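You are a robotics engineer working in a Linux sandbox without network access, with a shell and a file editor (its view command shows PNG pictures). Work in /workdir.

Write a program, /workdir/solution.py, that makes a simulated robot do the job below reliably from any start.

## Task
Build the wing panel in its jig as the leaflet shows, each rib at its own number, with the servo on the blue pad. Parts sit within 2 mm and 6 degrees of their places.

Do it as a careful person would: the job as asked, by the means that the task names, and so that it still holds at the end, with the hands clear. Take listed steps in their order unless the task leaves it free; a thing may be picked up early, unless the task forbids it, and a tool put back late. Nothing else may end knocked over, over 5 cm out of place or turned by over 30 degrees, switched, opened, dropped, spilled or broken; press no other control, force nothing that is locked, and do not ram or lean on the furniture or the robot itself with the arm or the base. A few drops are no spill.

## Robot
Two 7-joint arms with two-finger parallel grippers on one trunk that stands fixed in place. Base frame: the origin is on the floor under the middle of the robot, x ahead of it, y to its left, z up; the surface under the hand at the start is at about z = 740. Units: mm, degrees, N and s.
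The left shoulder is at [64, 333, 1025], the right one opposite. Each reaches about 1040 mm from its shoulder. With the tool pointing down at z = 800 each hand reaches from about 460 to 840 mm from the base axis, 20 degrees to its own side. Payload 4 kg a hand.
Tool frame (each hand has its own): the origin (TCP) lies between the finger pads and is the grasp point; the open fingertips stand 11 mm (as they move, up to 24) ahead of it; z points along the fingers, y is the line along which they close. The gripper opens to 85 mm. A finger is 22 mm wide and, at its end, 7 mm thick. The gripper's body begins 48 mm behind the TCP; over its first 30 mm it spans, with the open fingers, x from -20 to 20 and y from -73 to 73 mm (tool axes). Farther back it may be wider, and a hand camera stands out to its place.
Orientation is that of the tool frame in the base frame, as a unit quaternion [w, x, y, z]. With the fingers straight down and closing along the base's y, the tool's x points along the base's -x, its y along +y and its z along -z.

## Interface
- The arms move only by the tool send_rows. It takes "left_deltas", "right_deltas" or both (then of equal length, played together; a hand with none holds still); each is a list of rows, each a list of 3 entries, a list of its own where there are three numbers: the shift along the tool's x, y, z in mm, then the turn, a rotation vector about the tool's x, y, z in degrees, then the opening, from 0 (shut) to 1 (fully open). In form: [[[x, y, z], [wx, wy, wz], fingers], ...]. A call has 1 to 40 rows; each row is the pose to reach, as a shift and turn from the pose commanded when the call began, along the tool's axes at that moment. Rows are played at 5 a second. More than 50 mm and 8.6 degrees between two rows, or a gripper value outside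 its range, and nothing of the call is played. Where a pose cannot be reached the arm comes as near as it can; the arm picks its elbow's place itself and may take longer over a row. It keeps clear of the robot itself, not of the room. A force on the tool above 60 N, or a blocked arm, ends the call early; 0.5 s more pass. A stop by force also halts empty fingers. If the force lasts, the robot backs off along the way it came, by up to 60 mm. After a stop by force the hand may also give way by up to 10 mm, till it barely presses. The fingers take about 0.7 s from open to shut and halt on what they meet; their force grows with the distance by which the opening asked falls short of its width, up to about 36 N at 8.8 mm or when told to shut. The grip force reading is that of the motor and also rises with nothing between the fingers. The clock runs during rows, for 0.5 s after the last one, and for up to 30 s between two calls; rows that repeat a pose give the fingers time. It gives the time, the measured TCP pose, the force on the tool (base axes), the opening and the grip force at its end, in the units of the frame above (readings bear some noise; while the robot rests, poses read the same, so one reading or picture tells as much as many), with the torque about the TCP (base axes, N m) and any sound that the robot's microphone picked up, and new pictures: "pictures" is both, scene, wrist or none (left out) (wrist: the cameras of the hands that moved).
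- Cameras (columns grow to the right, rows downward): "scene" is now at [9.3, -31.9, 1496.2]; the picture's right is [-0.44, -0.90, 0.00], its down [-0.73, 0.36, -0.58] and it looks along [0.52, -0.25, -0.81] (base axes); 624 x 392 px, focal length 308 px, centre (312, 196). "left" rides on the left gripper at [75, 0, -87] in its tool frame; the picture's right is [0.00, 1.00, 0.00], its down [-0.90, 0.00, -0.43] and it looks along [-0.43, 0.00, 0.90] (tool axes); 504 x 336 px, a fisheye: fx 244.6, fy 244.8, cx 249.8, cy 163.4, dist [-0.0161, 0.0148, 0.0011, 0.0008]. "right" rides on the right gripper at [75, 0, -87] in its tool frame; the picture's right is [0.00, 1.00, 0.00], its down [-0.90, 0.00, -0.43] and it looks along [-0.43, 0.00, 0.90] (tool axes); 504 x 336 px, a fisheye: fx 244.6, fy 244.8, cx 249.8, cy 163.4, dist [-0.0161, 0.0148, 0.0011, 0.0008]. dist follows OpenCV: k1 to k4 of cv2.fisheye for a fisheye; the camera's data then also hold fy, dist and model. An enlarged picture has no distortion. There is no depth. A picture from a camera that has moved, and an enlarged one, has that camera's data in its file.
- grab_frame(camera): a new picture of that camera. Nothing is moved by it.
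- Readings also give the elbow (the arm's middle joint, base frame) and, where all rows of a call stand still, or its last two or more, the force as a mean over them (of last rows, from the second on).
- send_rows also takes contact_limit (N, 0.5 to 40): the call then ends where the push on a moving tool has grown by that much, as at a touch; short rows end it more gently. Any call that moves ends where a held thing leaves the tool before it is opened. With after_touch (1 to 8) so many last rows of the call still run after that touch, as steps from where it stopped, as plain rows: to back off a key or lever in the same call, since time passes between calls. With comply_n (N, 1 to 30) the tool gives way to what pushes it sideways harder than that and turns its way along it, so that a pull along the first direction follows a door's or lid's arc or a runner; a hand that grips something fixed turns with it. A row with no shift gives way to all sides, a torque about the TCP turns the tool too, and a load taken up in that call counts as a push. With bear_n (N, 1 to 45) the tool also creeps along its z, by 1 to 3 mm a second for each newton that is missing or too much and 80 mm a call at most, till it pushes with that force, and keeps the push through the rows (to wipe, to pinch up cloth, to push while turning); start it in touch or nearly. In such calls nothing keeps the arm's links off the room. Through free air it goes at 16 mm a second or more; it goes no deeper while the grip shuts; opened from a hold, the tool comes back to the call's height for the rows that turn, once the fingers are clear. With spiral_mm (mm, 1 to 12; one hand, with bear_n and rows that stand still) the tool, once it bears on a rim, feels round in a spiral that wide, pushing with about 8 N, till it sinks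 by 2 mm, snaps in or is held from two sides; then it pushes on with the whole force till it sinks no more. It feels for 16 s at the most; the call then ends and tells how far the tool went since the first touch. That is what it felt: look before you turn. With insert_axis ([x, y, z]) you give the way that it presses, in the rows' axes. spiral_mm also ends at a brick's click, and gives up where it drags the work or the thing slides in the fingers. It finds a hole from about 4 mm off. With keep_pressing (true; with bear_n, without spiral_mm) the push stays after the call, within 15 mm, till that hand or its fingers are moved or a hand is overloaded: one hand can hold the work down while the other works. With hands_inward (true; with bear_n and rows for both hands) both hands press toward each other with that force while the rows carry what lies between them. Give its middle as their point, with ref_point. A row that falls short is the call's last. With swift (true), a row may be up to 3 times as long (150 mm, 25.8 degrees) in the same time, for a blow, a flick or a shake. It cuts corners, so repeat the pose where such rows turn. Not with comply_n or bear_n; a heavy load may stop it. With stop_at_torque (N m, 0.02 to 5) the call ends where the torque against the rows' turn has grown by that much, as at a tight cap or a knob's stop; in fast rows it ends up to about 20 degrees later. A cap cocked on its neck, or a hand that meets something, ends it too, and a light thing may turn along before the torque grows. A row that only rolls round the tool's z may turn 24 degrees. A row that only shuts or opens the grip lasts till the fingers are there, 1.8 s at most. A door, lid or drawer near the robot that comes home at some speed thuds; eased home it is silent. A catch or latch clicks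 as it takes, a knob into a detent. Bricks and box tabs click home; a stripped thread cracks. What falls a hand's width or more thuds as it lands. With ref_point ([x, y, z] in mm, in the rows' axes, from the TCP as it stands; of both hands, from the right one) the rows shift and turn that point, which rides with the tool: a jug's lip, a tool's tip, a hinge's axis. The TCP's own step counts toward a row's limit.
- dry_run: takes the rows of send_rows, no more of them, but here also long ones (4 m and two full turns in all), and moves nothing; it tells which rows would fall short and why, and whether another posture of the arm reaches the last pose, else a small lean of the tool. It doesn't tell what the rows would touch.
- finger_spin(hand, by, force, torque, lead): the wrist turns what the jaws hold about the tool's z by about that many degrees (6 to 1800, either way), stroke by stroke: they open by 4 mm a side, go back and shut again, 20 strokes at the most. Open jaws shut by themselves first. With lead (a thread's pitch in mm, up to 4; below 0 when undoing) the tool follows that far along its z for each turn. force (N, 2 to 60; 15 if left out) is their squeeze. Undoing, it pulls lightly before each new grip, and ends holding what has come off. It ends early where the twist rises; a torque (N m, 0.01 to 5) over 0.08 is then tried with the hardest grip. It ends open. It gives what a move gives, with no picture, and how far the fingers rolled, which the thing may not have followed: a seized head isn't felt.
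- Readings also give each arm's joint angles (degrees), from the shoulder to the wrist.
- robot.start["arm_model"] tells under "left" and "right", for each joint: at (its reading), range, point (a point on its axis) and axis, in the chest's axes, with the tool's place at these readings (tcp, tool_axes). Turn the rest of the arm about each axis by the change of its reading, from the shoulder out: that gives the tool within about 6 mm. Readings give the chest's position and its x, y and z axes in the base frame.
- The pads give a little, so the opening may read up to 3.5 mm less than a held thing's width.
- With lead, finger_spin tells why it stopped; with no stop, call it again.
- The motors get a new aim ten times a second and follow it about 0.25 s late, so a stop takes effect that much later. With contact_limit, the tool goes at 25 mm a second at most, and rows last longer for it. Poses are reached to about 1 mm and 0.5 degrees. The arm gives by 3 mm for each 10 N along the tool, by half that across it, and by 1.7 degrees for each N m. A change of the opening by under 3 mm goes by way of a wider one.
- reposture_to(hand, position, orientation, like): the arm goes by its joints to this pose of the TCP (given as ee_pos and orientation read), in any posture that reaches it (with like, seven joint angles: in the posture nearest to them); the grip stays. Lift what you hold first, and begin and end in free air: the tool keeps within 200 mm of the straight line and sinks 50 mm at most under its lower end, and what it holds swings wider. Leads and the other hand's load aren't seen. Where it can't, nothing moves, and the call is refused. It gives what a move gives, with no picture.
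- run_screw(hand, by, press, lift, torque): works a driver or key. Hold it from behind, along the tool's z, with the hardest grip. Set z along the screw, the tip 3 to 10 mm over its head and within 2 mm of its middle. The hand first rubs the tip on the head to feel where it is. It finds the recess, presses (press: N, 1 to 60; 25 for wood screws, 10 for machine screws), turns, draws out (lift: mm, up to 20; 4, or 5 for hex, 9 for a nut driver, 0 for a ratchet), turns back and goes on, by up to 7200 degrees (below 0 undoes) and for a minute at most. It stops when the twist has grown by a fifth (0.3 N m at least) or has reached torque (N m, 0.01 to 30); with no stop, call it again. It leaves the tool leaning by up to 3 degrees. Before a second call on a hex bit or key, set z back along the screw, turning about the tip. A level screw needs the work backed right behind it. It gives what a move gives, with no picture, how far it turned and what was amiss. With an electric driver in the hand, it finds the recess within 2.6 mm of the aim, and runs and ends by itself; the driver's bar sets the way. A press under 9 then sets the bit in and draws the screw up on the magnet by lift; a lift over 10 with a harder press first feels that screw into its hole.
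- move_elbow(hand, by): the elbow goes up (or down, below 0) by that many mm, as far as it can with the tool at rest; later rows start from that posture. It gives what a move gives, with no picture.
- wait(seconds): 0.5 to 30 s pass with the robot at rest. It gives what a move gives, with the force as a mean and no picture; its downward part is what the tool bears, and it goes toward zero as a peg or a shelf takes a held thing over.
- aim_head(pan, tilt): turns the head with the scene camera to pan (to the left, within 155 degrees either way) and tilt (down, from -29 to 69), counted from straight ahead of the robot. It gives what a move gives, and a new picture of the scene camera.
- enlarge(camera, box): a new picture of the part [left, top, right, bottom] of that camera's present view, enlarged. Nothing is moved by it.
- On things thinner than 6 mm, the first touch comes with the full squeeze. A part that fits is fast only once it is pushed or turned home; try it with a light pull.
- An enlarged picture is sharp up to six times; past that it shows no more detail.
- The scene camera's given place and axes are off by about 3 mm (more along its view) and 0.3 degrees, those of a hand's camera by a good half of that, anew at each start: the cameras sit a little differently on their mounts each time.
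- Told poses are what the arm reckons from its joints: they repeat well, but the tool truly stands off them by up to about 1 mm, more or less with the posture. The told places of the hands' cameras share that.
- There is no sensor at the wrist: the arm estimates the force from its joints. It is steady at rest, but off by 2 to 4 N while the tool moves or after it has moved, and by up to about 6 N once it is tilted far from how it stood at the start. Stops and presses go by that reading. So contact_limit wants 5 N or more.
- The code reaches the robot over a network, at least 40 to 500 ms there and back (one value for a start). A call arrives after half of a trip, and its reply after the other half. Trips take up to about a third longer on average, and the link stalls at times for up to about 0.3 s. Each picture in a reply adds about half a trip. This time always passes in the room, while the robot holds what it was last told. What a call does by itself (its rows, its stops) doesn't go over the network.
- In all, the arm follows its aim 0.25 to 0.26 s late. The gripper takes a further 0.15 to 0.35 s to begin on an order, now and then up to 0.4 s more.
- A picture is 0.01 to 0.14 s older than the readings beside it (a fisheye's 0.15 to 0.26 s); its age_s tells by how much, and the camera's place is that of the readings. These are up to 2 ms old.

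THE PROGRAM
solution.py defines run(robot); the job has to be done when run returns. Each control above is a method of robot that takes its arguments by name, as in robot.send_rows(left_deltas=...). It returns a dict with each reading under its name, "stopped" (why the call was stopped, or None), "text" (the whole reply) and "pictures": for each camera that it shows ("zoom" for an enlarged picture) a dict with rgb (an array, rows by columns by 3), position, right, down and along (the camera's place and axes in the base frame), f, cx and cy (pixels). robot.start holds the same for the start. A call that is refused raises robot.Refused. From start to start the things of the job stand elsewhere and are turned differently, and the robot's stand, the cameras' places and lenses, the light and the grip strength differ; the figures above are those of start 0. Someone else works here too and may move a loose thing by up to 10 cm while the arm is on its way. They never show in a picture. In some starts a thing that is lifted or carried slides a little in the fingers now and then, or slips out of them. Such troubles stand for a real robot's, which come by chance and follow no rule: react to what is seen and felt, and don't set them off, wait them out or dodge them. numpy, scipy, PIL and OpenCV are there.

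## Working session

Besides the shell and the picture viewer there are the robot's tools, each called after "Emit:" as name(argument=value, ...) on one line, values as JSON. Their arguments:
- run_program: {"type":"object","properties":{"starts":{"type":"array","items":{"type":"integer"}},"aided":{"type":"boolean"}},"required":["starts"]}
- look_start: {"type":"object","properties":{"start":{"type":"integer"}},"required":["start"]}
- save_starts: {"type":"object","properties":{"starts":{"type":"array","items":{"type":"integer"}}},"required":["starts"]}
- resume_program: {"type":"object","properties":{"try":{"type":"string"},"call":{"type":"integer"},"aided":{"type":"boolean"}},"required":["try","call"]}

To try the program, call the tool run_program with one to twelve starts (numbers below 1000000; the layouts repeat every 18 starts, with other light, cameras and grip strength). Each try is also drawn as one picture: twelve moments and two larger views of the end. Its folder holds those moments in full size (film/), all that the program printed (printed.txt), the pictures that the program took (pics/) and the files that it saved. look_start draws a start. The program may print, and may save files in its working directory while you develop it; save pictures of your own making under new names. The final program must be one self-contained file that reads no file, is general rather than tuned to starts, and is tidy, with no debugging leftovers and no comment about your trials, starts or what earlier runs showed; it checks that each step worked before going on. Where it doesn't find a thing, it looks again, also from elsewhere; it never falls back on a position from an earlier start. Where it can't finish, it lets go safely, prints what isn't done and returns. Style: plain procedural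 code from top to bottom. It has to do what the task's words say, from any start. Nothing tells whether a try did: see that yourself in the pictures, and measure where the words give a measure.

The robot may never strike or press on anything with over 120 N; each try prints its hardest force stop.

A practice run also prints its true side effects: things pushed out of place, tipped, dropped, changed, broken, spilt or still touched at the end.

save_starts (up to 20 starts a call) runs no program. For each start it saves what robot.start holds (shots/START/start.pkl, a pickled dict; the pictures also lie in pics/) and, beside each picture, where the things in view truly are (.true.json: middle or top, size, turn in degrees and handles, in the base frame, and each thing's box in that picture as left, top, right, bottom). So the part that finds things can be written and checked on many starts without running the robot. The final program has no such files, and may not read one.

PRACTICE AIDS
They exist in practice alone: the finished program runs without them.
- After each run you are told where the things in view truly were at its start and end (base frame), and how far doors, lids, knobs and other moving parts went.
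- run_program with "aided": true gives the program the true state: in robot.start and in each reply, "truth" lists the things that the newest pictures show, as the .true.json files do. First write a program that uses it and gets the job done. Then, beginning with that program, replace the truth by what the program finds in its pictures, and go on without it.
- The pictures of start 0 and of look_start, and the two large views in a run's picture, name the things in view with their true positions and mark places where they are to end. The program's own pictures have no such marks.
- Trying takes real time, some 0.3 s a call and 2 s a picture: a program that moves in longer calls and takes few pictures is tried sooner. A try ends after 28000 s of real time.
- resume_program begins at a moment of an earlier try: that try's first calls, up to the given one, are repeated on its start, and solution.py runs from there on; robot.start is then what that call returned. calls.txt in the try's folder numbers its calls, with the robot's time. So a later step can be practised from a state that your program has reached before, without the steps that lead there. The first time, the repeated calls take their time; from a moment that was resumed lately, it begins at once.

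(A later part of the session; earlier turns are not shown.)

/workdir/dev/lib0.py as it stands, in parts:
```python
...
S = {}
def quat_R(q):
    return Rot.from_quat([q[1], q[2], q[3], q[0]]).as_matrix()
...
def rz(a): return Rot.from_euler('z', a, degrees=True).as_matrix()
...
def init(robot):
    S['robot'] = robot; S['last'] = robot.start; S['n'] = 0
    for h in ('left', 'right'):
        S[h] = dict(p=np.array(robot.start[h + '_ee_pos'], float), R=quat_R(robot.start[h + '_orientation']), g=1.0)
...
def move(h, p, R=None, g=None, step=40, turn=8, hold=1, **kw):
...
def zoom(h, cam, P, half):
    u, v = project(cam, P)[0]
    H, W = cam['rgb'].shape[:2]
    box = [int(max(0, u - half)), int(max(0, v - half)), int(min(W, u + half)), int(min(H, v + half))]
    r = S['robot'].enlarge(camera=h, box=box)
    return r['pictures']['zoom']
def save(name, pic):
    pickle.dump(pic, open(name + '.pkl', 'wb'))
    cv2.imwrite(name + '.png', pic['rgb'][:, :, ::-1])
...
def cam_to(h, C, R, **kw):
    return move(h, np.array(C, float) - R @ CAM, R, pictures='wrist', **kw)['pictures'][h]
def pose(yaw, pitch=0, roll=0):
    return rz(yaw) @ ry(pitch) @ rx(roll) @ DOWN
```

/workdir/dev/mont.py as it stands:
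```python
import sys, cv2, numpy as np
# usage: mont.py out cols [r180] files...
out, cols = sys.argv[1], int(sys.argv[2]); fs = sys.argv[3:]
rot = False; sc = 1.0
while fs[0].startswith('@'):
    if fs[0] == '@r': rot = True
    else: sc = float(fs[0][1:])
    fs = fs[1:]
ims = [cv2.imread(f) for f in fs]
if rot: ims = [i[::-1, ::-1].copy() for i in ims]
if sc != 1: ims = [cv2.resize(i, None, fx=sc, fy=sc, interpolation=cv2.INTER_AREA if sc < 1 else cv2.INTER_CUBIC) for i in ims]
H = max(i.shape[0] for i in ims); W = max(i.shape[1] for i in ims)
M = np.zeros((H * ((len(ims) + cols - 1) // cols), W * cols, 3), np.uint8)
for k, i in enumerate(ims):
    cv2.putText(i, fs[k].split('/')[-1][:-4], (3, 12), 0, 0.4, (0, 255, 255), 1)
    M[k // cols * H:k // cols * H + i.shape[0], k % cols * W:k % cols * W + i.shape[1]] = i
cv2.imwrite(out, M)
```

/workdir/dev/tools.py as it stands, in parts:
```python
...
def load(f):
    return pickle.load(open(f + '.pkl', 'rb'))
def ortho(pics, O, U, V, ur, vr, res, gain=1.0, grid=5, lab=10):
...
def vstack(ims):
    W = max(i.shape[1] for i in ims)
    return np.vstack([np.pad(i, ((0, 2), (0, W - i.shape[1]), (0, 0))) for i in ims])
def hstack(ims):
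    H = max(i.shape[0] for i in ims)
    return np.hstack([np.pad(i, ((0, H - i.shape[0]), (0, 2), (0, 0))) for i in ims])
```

View /workdir/v/a.png

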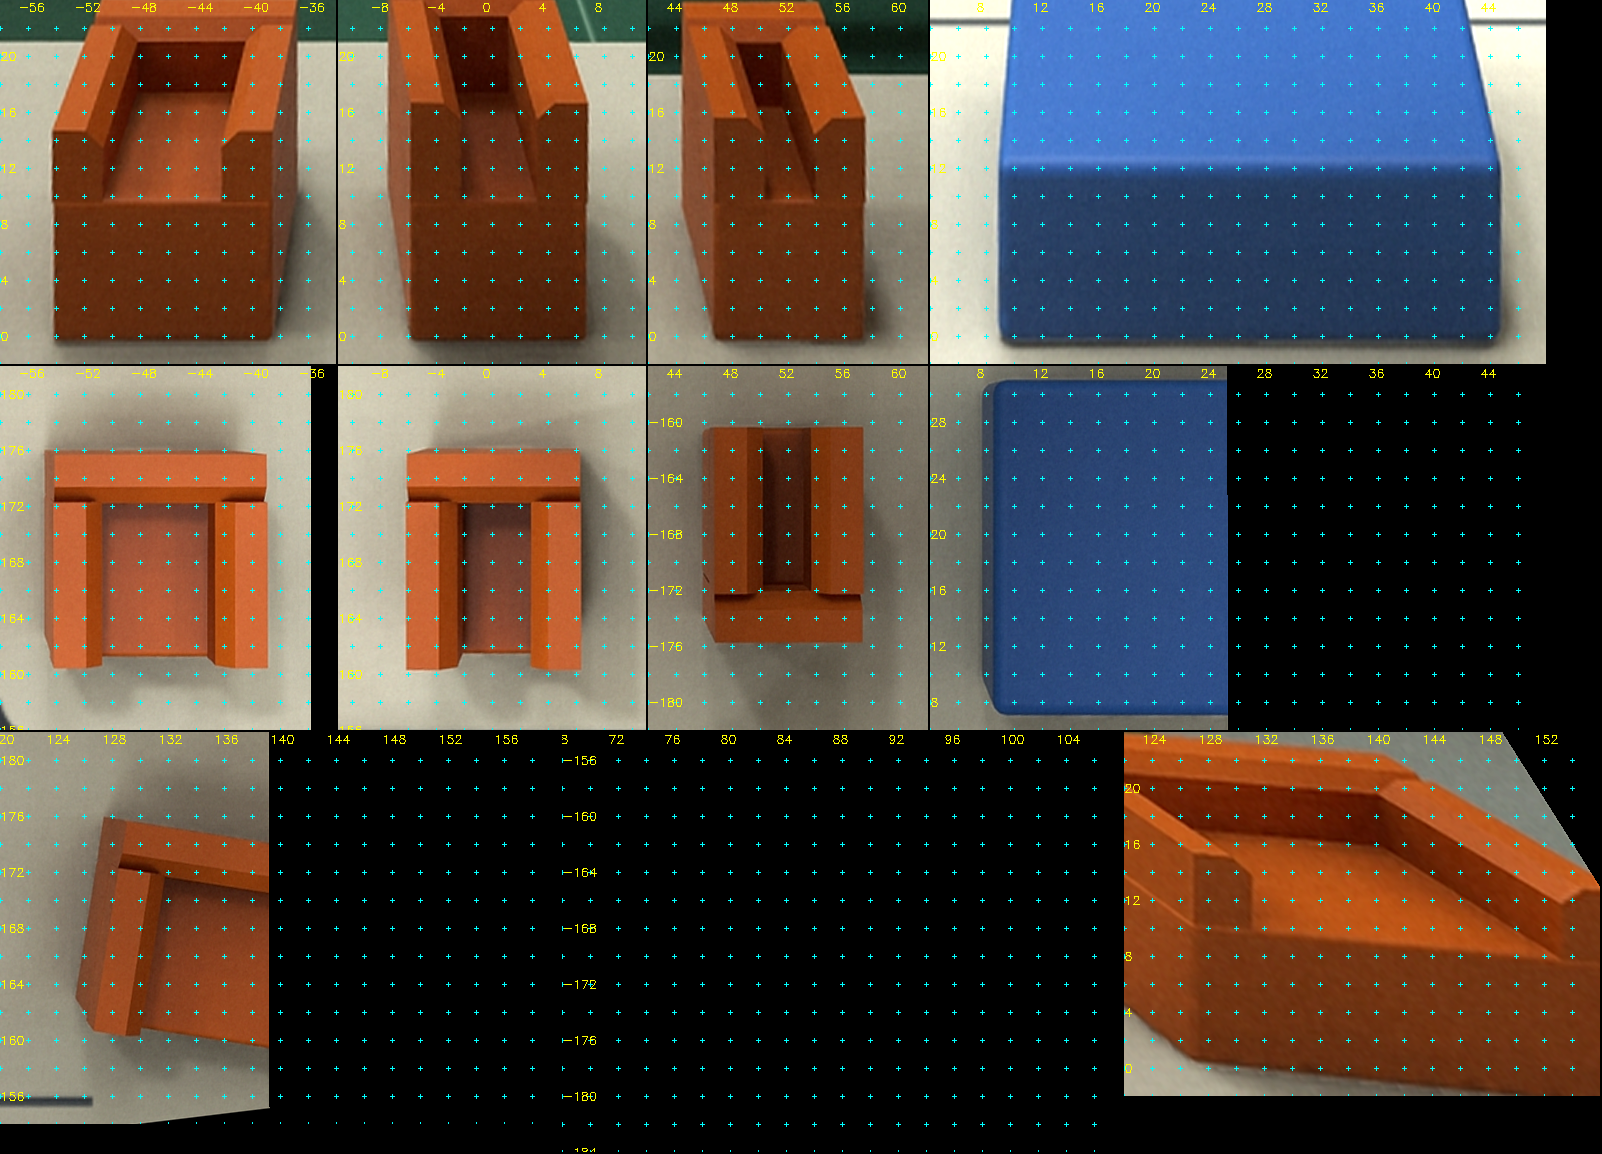

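```bash
cd /workdir; cat dev/lib0.py > solution.py; cat >> solution.py <<'E'
def run(robot):
    init(robot)
    move('left', [450, 350, 1080])
    move('right', [480, -350, 1000], pose(90))
    move('right', [540, -280, 900], pose(90))
    move('left', [450, 300, 1080], pose(90))
    cam = cam_to('left', [540, -20, 1000], pose(90, 92), hold=4); save('f', cam)
    for g in (1.0, 0.7, 0.4, 0.25, 0.12, 0.0):
        r = move('right', [540, -280, 900], g=g, hold=6, pictures='wrist'); save(f'own{int(g*100)}', r['pictures']['right'])
        print(r['right_grasp_force'])
        save(f'f{int(g*100)}', zoom('left', cam, [540, -280, 925], 60))
        if g in (1.0, 0.0, 0.25):
            for j, y in enumerate((-1, 1)):
                save(f'own{int(g*100)}z{j}', zoom('right', r['pictures']['right'], np.array([540, -280, 888]) + pose(90) @ [0, y * 42 * g, 0], 42))
    save('fbig', zoom('left', cam, [540, -280, 1000], 140))
    move('right', [540, -280, 900], pose(180), hold=4)
    save('fside', zoom('left', cam, [540, -280, 925], 60))
    save('fsidebig', zoom('left', cam, [560, -280, 1000], 140))
E
```

```text
(no output)
```

Emit:
run_program(starts=[0], aided=true)

```text
start 0: the program ran to its end; ended at 48 s after 27 calls; force stops 0; side effects: none; picture: runs/006_start0/film.png
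truly, at the start (base frame, mm): leading edge strip middle [540.0, -512.0, 765.0], turned -180.0 degrees; dark comb spar middle [540.0, -543.0, 767.0], turned 180.0 degrees; red comb spar middle [540.0, -572.0, 765.0], turned 180.0 degrees; trailing edge strip middle [540.0, -608.0, 763.0], turned -180.0 degrees; carbon spar middle [540.0, -644.0, 763.0], turned 180.0 degrees; spruce stringer middle [540.0, -673.0, 763.0], turned 180.0 degrees; spruce stringer middle [540.0, -702.0, 763.0], turned 180.0 degrees; wing rib middle [622.0, 25.0, 767.0], turned -90.0 degrees; wing rib middle [622.0, 105.0, 767.0], turned -90.0 degrees; wing rib middle [622.0, -15.0, 767.0], turned -90.0 degrees; wing rib middle [622.0, 65.0, 767.0], turned -90.0 degrees; wing rib middle [438.0, 85.0, 767.0], turned -90.0 degrees; wing rib middle [438.0, 5.0, 767.0], turned -90.0 degrees; wing rib middle [438.0, 125.0, 767.0], turned -90.0 degrees; wing rib middle [438.0, -35.0, 767.0], turned -90.0 degrees; wing rib middle [438.0, 45.0, 767.0], turned -90.0 degrees
truly, at the end (base frame, mm): leading edge strip middle [540.0, -512.0, 765.0], turned -180.0 degrees; dark comb spar middle [540.0, -543.0, 767.0], turned 180.0 degrees; red comb spar middle [540.0, -572.0, 765.0], turned 180.0 degrees; trailing edge strip middle [540.0, -608.0, 763.0], turned -180.0 degrees; carbon spar middle [540.0, -644.0, 763.0], turned 180.0 degrees; spruce stringer middle [540.0, -673.0, 763.0], turned 180.0 degrees; spruce stringer middle [540.0, -702.0, 763.0], turned 180.0 degrees; wing rib middle [622.0, 25.0, 767.0], turned -90.0 degrees; wing rib middle [622.0, 105.0, 767.0], turned -90.0 degrees; wing rib middle [622.0, -15.0, 767.0], turned -90.0 degrees; wing rib middle [622.0, 65.0, 767.0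], turned -90.0 degrees; wing rib middle [438.0, 85.0, 767.0], turned -90.0 degrees; wing rib middle [438.0, 5.0, 767.0], turned -90.0 degrees; wing rib middle [438.0, 125.0, 767.0], turned -90.0 degrees; wing rib middle [438.0, -35.0, 767.0], turned -90.0 degrees; wing rib middle [438.0, 45.0, 767.0], turned -90.0 degrees
left [ 450  350 1080] -> [449.8, 349.9, 1080.4] [0.0, 0.0, 1.0, 0.0] [1.1, 0.1, 1.2] 85.2 None [-29.3, 13.6, -33.7, 87.0, 7.6, 81.6, 175.2] t 3.6
right [ 480 -350 1000] -> [479.4, -349.8, 1000.3] [0.001, 0.709, -0.705, 0.0] [-2.9, 0.1, 1.4] 85.2 None [20.6, 18.9, 31.8, 94.8, -10.4, 69.4, -76.2] t 7.1
right [ 540 -280  900] -> [539.9, -279.3, 899.9] [0.001, 0.708, -0.706, -0.001] [0.2, -0.9, 1.3] 85.2 None [23.5, 33.2, 27.5, 92.5, -17.2, 58.6, -80.6] t 9.0
left [ 450  300 1080] -> [450.1, 299.4, 1080.1] [-0.001, 0.709, -0.705, -0.003] [0.2, 0.7, 0.2] 85.2 None [-12.5, 12.4, -21.6, 87.1, 4.9, 81.5, 80.4] t 12.5
left [ 540.  -109.6  928.1] -> [540.5, -109.7, 928.2] [0.509, 0.492, -0.49, 0.508] [0.9, -2.4, 2.6] 85.2 None [-17.3, 84.9, -60.2, 92.3, -63.8, 36.1, 153.5] t 16.6
right [ 540 -280  900] -> [539.7, -279.6, 900.2] [0.001, 0.708, -0.706, -0.001] [-0.2, 0.1, -0.1] 85.2 None [23.5, 33.1, 27.5, 92.6, -17.2, 58.6, -80.6] t 19.1
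0.0
right [ 540 -280  900] -> [539.7, -279.6, 900.2] [0.001, 0.708, -0.706, -0.001] [-0.3, -0.4, 0.7] 59.1 None [23.5, 33.1, 27.5, 92.6, -17.2, 58.6, -80.6] t 24.1
0.0
right [ 540 -280  900] -> [539.7, -279.6, 900.2] [0.001, 0.708, -0.706, -0.001] [-0.3, -0.3, 1.0] 34.5 None [23.5, 33.1, 27.5, 92.6, -17.2, 58.6, -80.6] t 27.6
0.1
right [ 540 -280  900] -> [539.7, -279.6, 900.2] [0.001, 0.708, -0.706, -0.001] [0.1, 0.3, 0.7] 21.3 None [23.5, 33.1, 27.5, 92.6, -17.2, 58.6, -80.6] t 31.1
0.0
right [ 540 -280  900] -> [539.7, -279.6, 900.2] [0.001, 0.708, -0.706, -0.001] [0.6, 1.2, 1.3] 10.5 None [23.5, 33.1, 27.5, 92.6, -17.2, 58.6, -80.6] t 36.0
0.1
right [ 540 -280  900] -> [539.7, -279.6, 900.2] [0.001, 0.708, -0.706, -0.001] [-0.1, 1.3, 1.8] 0.0 None [23.5, 33.1, 27.5, 92.6, -17.2, 58.6, -80.6] t 39.5
26.4
right [ 540 -280  900] -> [539.3, -279.8, 900.7] [0.001, 1.0, 0.0, -0.001] [0.7, -0.4, 1.0] 0.0 None [8.5, 31.5, 4.0, 91.9, -2.3, 56.8, -3.8] t 46.3
```

```bash
cd /workdir; cat > /tmp/a.py <<'E'
import sys; sys.path.insert(0,'/workdir/dev')
from tools import *
R='runs/006_start0/'
O=[539.7,-279.6+11,900.2]
a=[ortho([load(R+f'f{g}')],O,[1,0,0],[0,0,1],(-w,w),(-32,40),7,1.8,5,10) for g,w in ((100,65),(40,40),(12,25),(0,22))]
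b=[ortho([load(R+'fside')],[539.3,-279.8+7,900.7],[1,0,0],[0,0,1],(-40,40),(-32,45),7,1.8,5,10),ortho([load(R+'fsidebig')],[539.3,-279.8,900.7],[1,0,0],[0,0,1],(-70,130),(-32,150),3,1.8,10,20),ortho([load(R+'fbig')],[539.3,-279.8,900.7],[1,0,0],[0,0,1],(-90,90),(-32,150),3,1.8,10,20)]
cv2.imwrite('v/a.png',vstack([hstack(a[:3]),hstack(b)]))
E
python3 /tmp/a.py; R=runs/006_start0; python3 dev/mont.py v/b.png 3 $R/own100.png $R/own25.png $R/own0.png $R/own100z0.png $R/own25z0.png $R/own0z0.png
```

```text
(no output)
```

View /workdir/v/a.png

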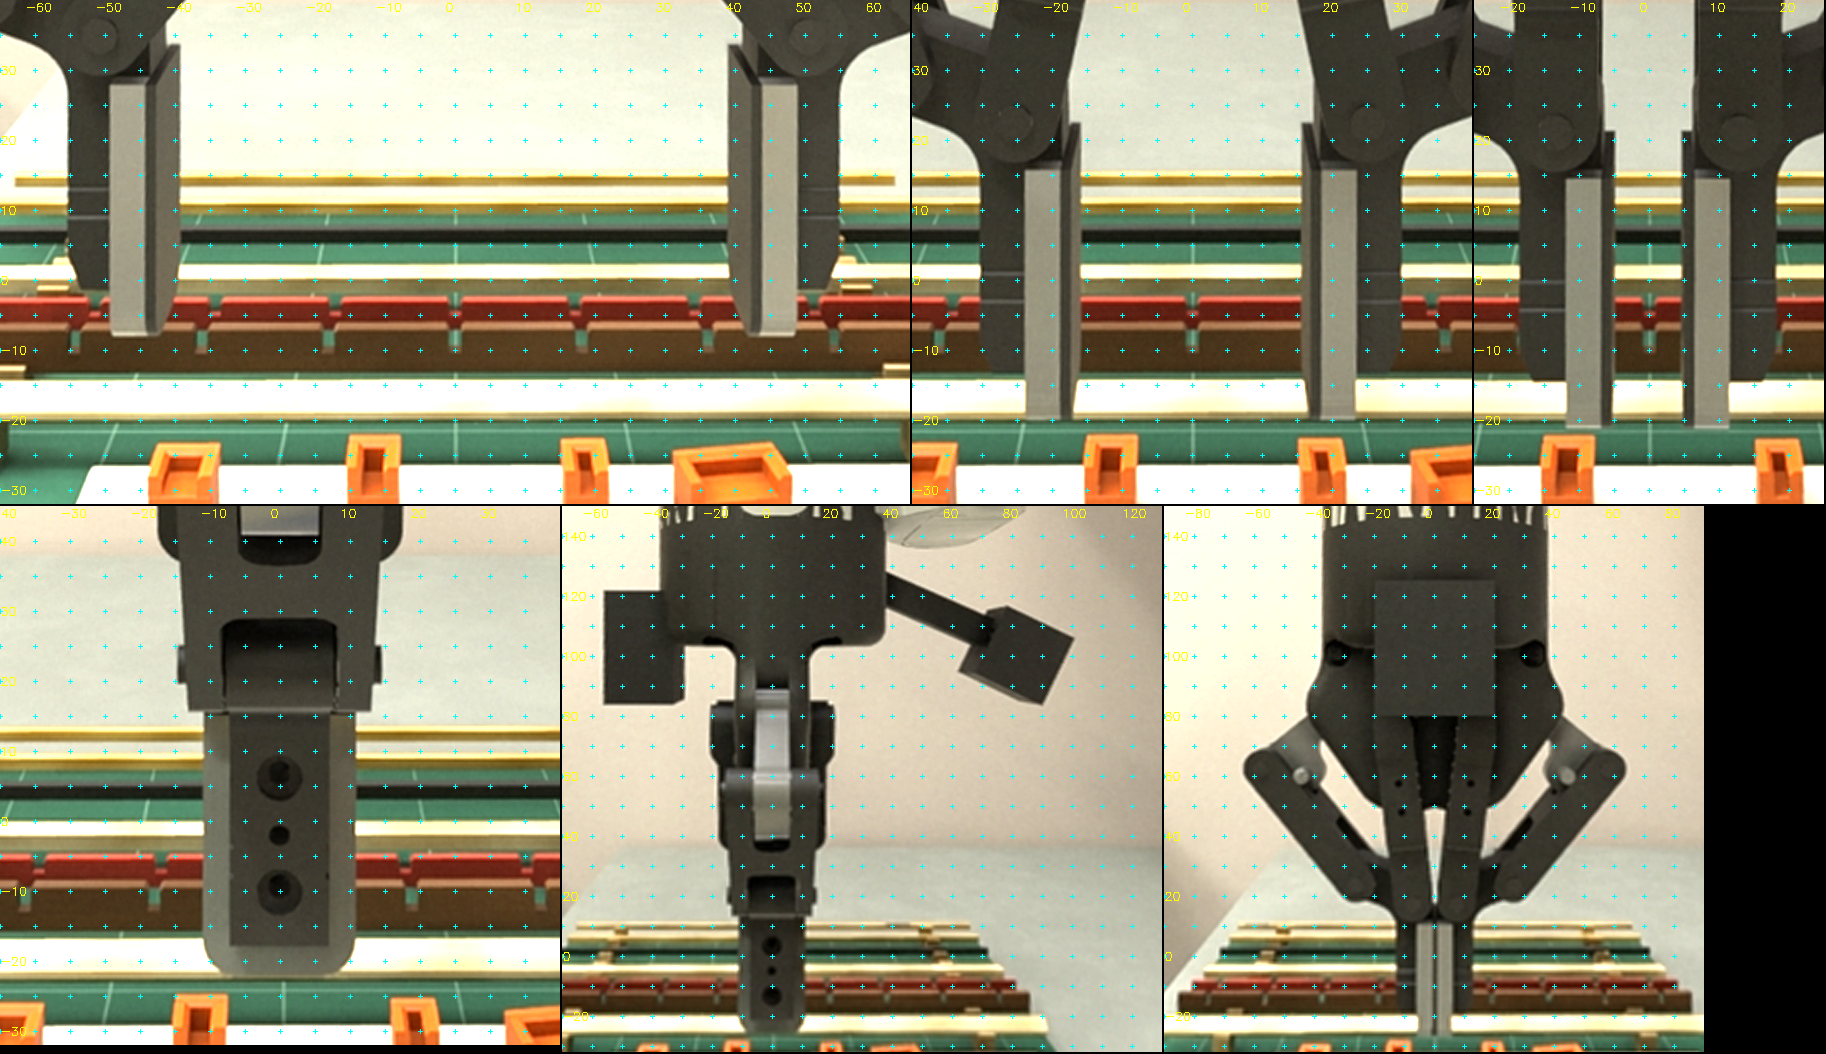

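View /workdir/v/b.png

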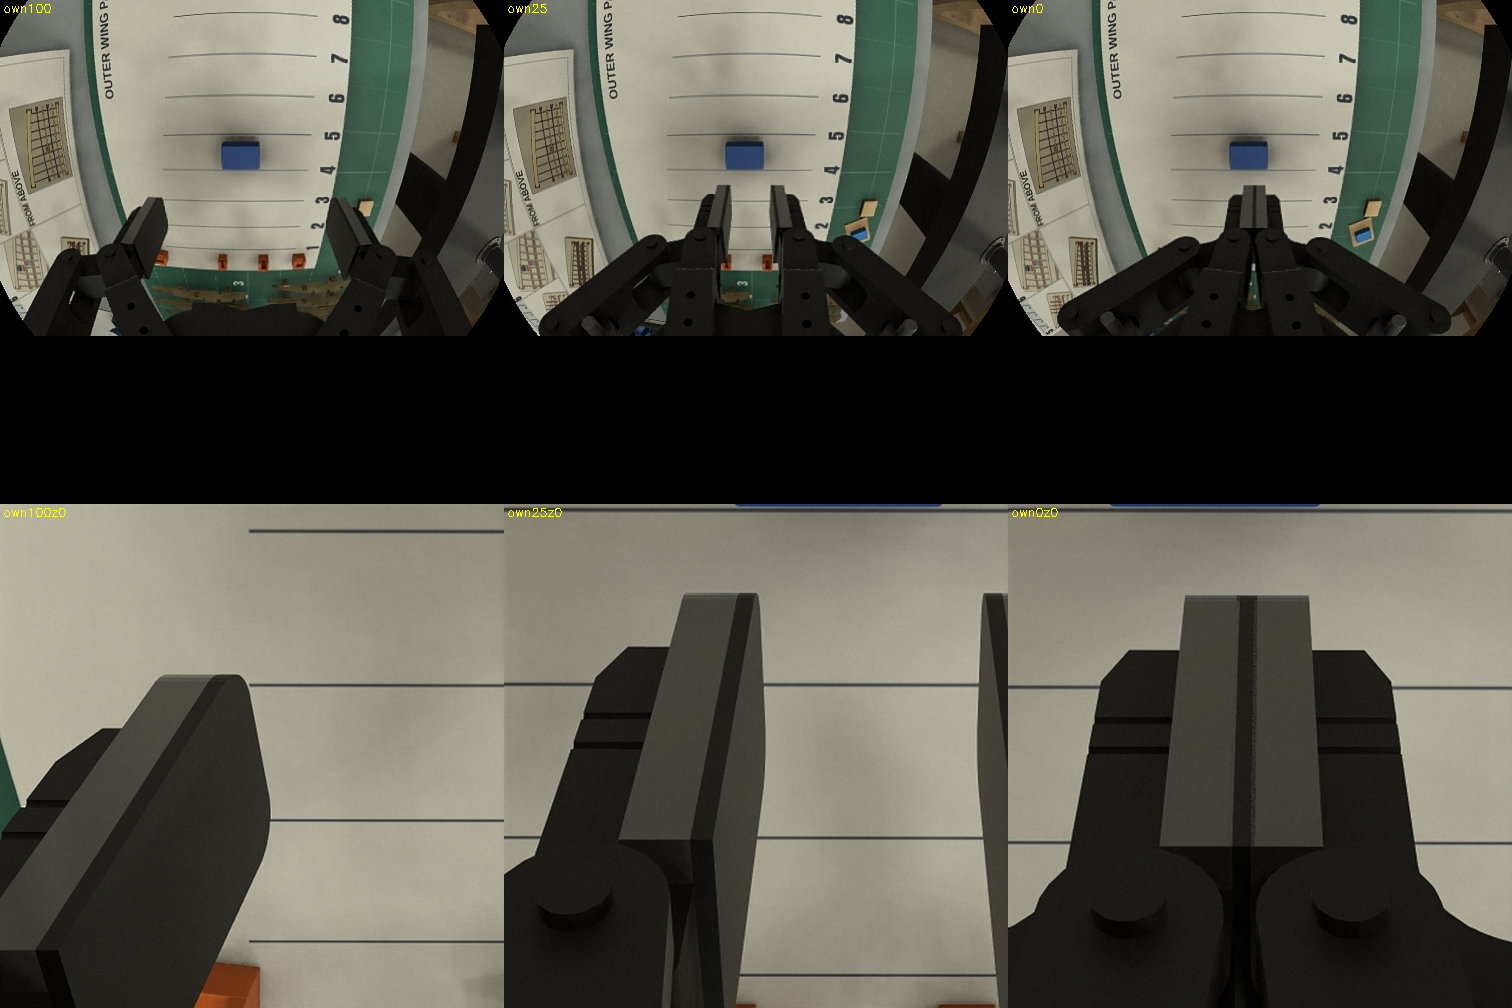

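```bash
cd /workdir; cat dev/lib0.py | sed 's/^    print(h, np.round.*$/    if r["stopped"]: print("STOP", r["stopped"])\n    for ln in r["text"].split("\\n"):\n        if not ln.startswith(("time","left_","right_","chest","head")): print("   TXT", ln)/' > solution.py; cat >> solution.py <<'E'
def key(t): return (t['name'], tuple(t['size']))
def near(r, t, p):
    c = [u for u in r.get('truth', []) if key(u) == key(t)]
    return min(c, key=lambda u: np.linalg.norm(np.array(u['centre']) - p)) if c else None
def run(robot):
    init(robot)
    T = robot.start['truth']
    T = T if isinstance(T, list) else T['things']
    rib = [t for t in T if t['name'] == 'wing rib' and t['size'][1] == 122][0]
    J = np.array([rib['centre'][0] + 82, rib['centre'][1] - 325, 767.0])
    move('left', [400, 480, 1080])
    move('right', [480, -400, 1020], pose(90))
    move('right', [480, -350, 1000], pose(180))
    for t in T:
        c = np.array(t['centre']); isrib = t['name'] == 'wing rib'
        if t['foot_top_z'][0] not in (757, 761): print('skip', t); continue
        tip = np.array([c[0] - t['size'][1] / 2 + 68, c[1], 767]) if isrib else np.array([c[0], c[1], 761.0])
        for th in range(0, 40, 5):
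            R = pose(180, th); P = tip - R[:, 2] * 24
            if np.linalg.norm(P - R[:, 2] * 309.5 - [64, -333, 1025]) < 715: break
        w = t['size'][0] if isrib else t['size'][1]
        g = (w + 12) / 85
        r = move('right', P + [0, 0, 60], R, g, pictures='wrist')
        u = near(r, t, c)
        if u is None or np.linalg.norm(np.array(u['centre']) - c) > 1.5: print('MOVED', t, u); continue
        move('right', P, step=15)
        r = move('right', P, g=0, hold=3)
        print(t['name'], t['size'], 'tilt', th, 'grip', r['right_finger_gap'], r['right_grasp_force'], r['right_force'], r['time_s'])
        off = R.T @ (c - P)
        def rep(r, tag):
            Rn = quat_R(r['right_orientation']); Pn = np.array(r['right_ee_pos']); u = near(r, t, Pn + Rn @ off)
            if u is None: print('   ', tag, 'unseen', r['right_finger_gap']); return False
            d = Rn.T @ (np.array(u['centre']) - Pn) - off
            print('   ', tag, np.round(d, 1), u['yaw'], u['tilt'], u['foot_top_z'], r['right_finger_gap'], r['right_grasp_force'], r['time_s'], 'SLIP' if np.linalg.norm(d) > 2.5 else '')
            return np.linalg.norm(d) < 2.5
        move('right', P + [0, 0, 45], step=15)
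        Q = J + [26, 0, 75]
        r = move('right', Q, R if isrib else rz(-90) @ R, pictures='wrist'); ok = rep(r, 'jig')
        r = move('right', P + [0, 0, 45], R, pictures='wrist'); ok = rep(r, 'back')
        move('right', P + [0, 0, 0.5 if ok else 8], step=15, contact_limit=10)
        move('right', S['right']['p'], g=g, hold=3)
        move('right', P + [0, 0, 60])
E
```

```text
(no output)
```

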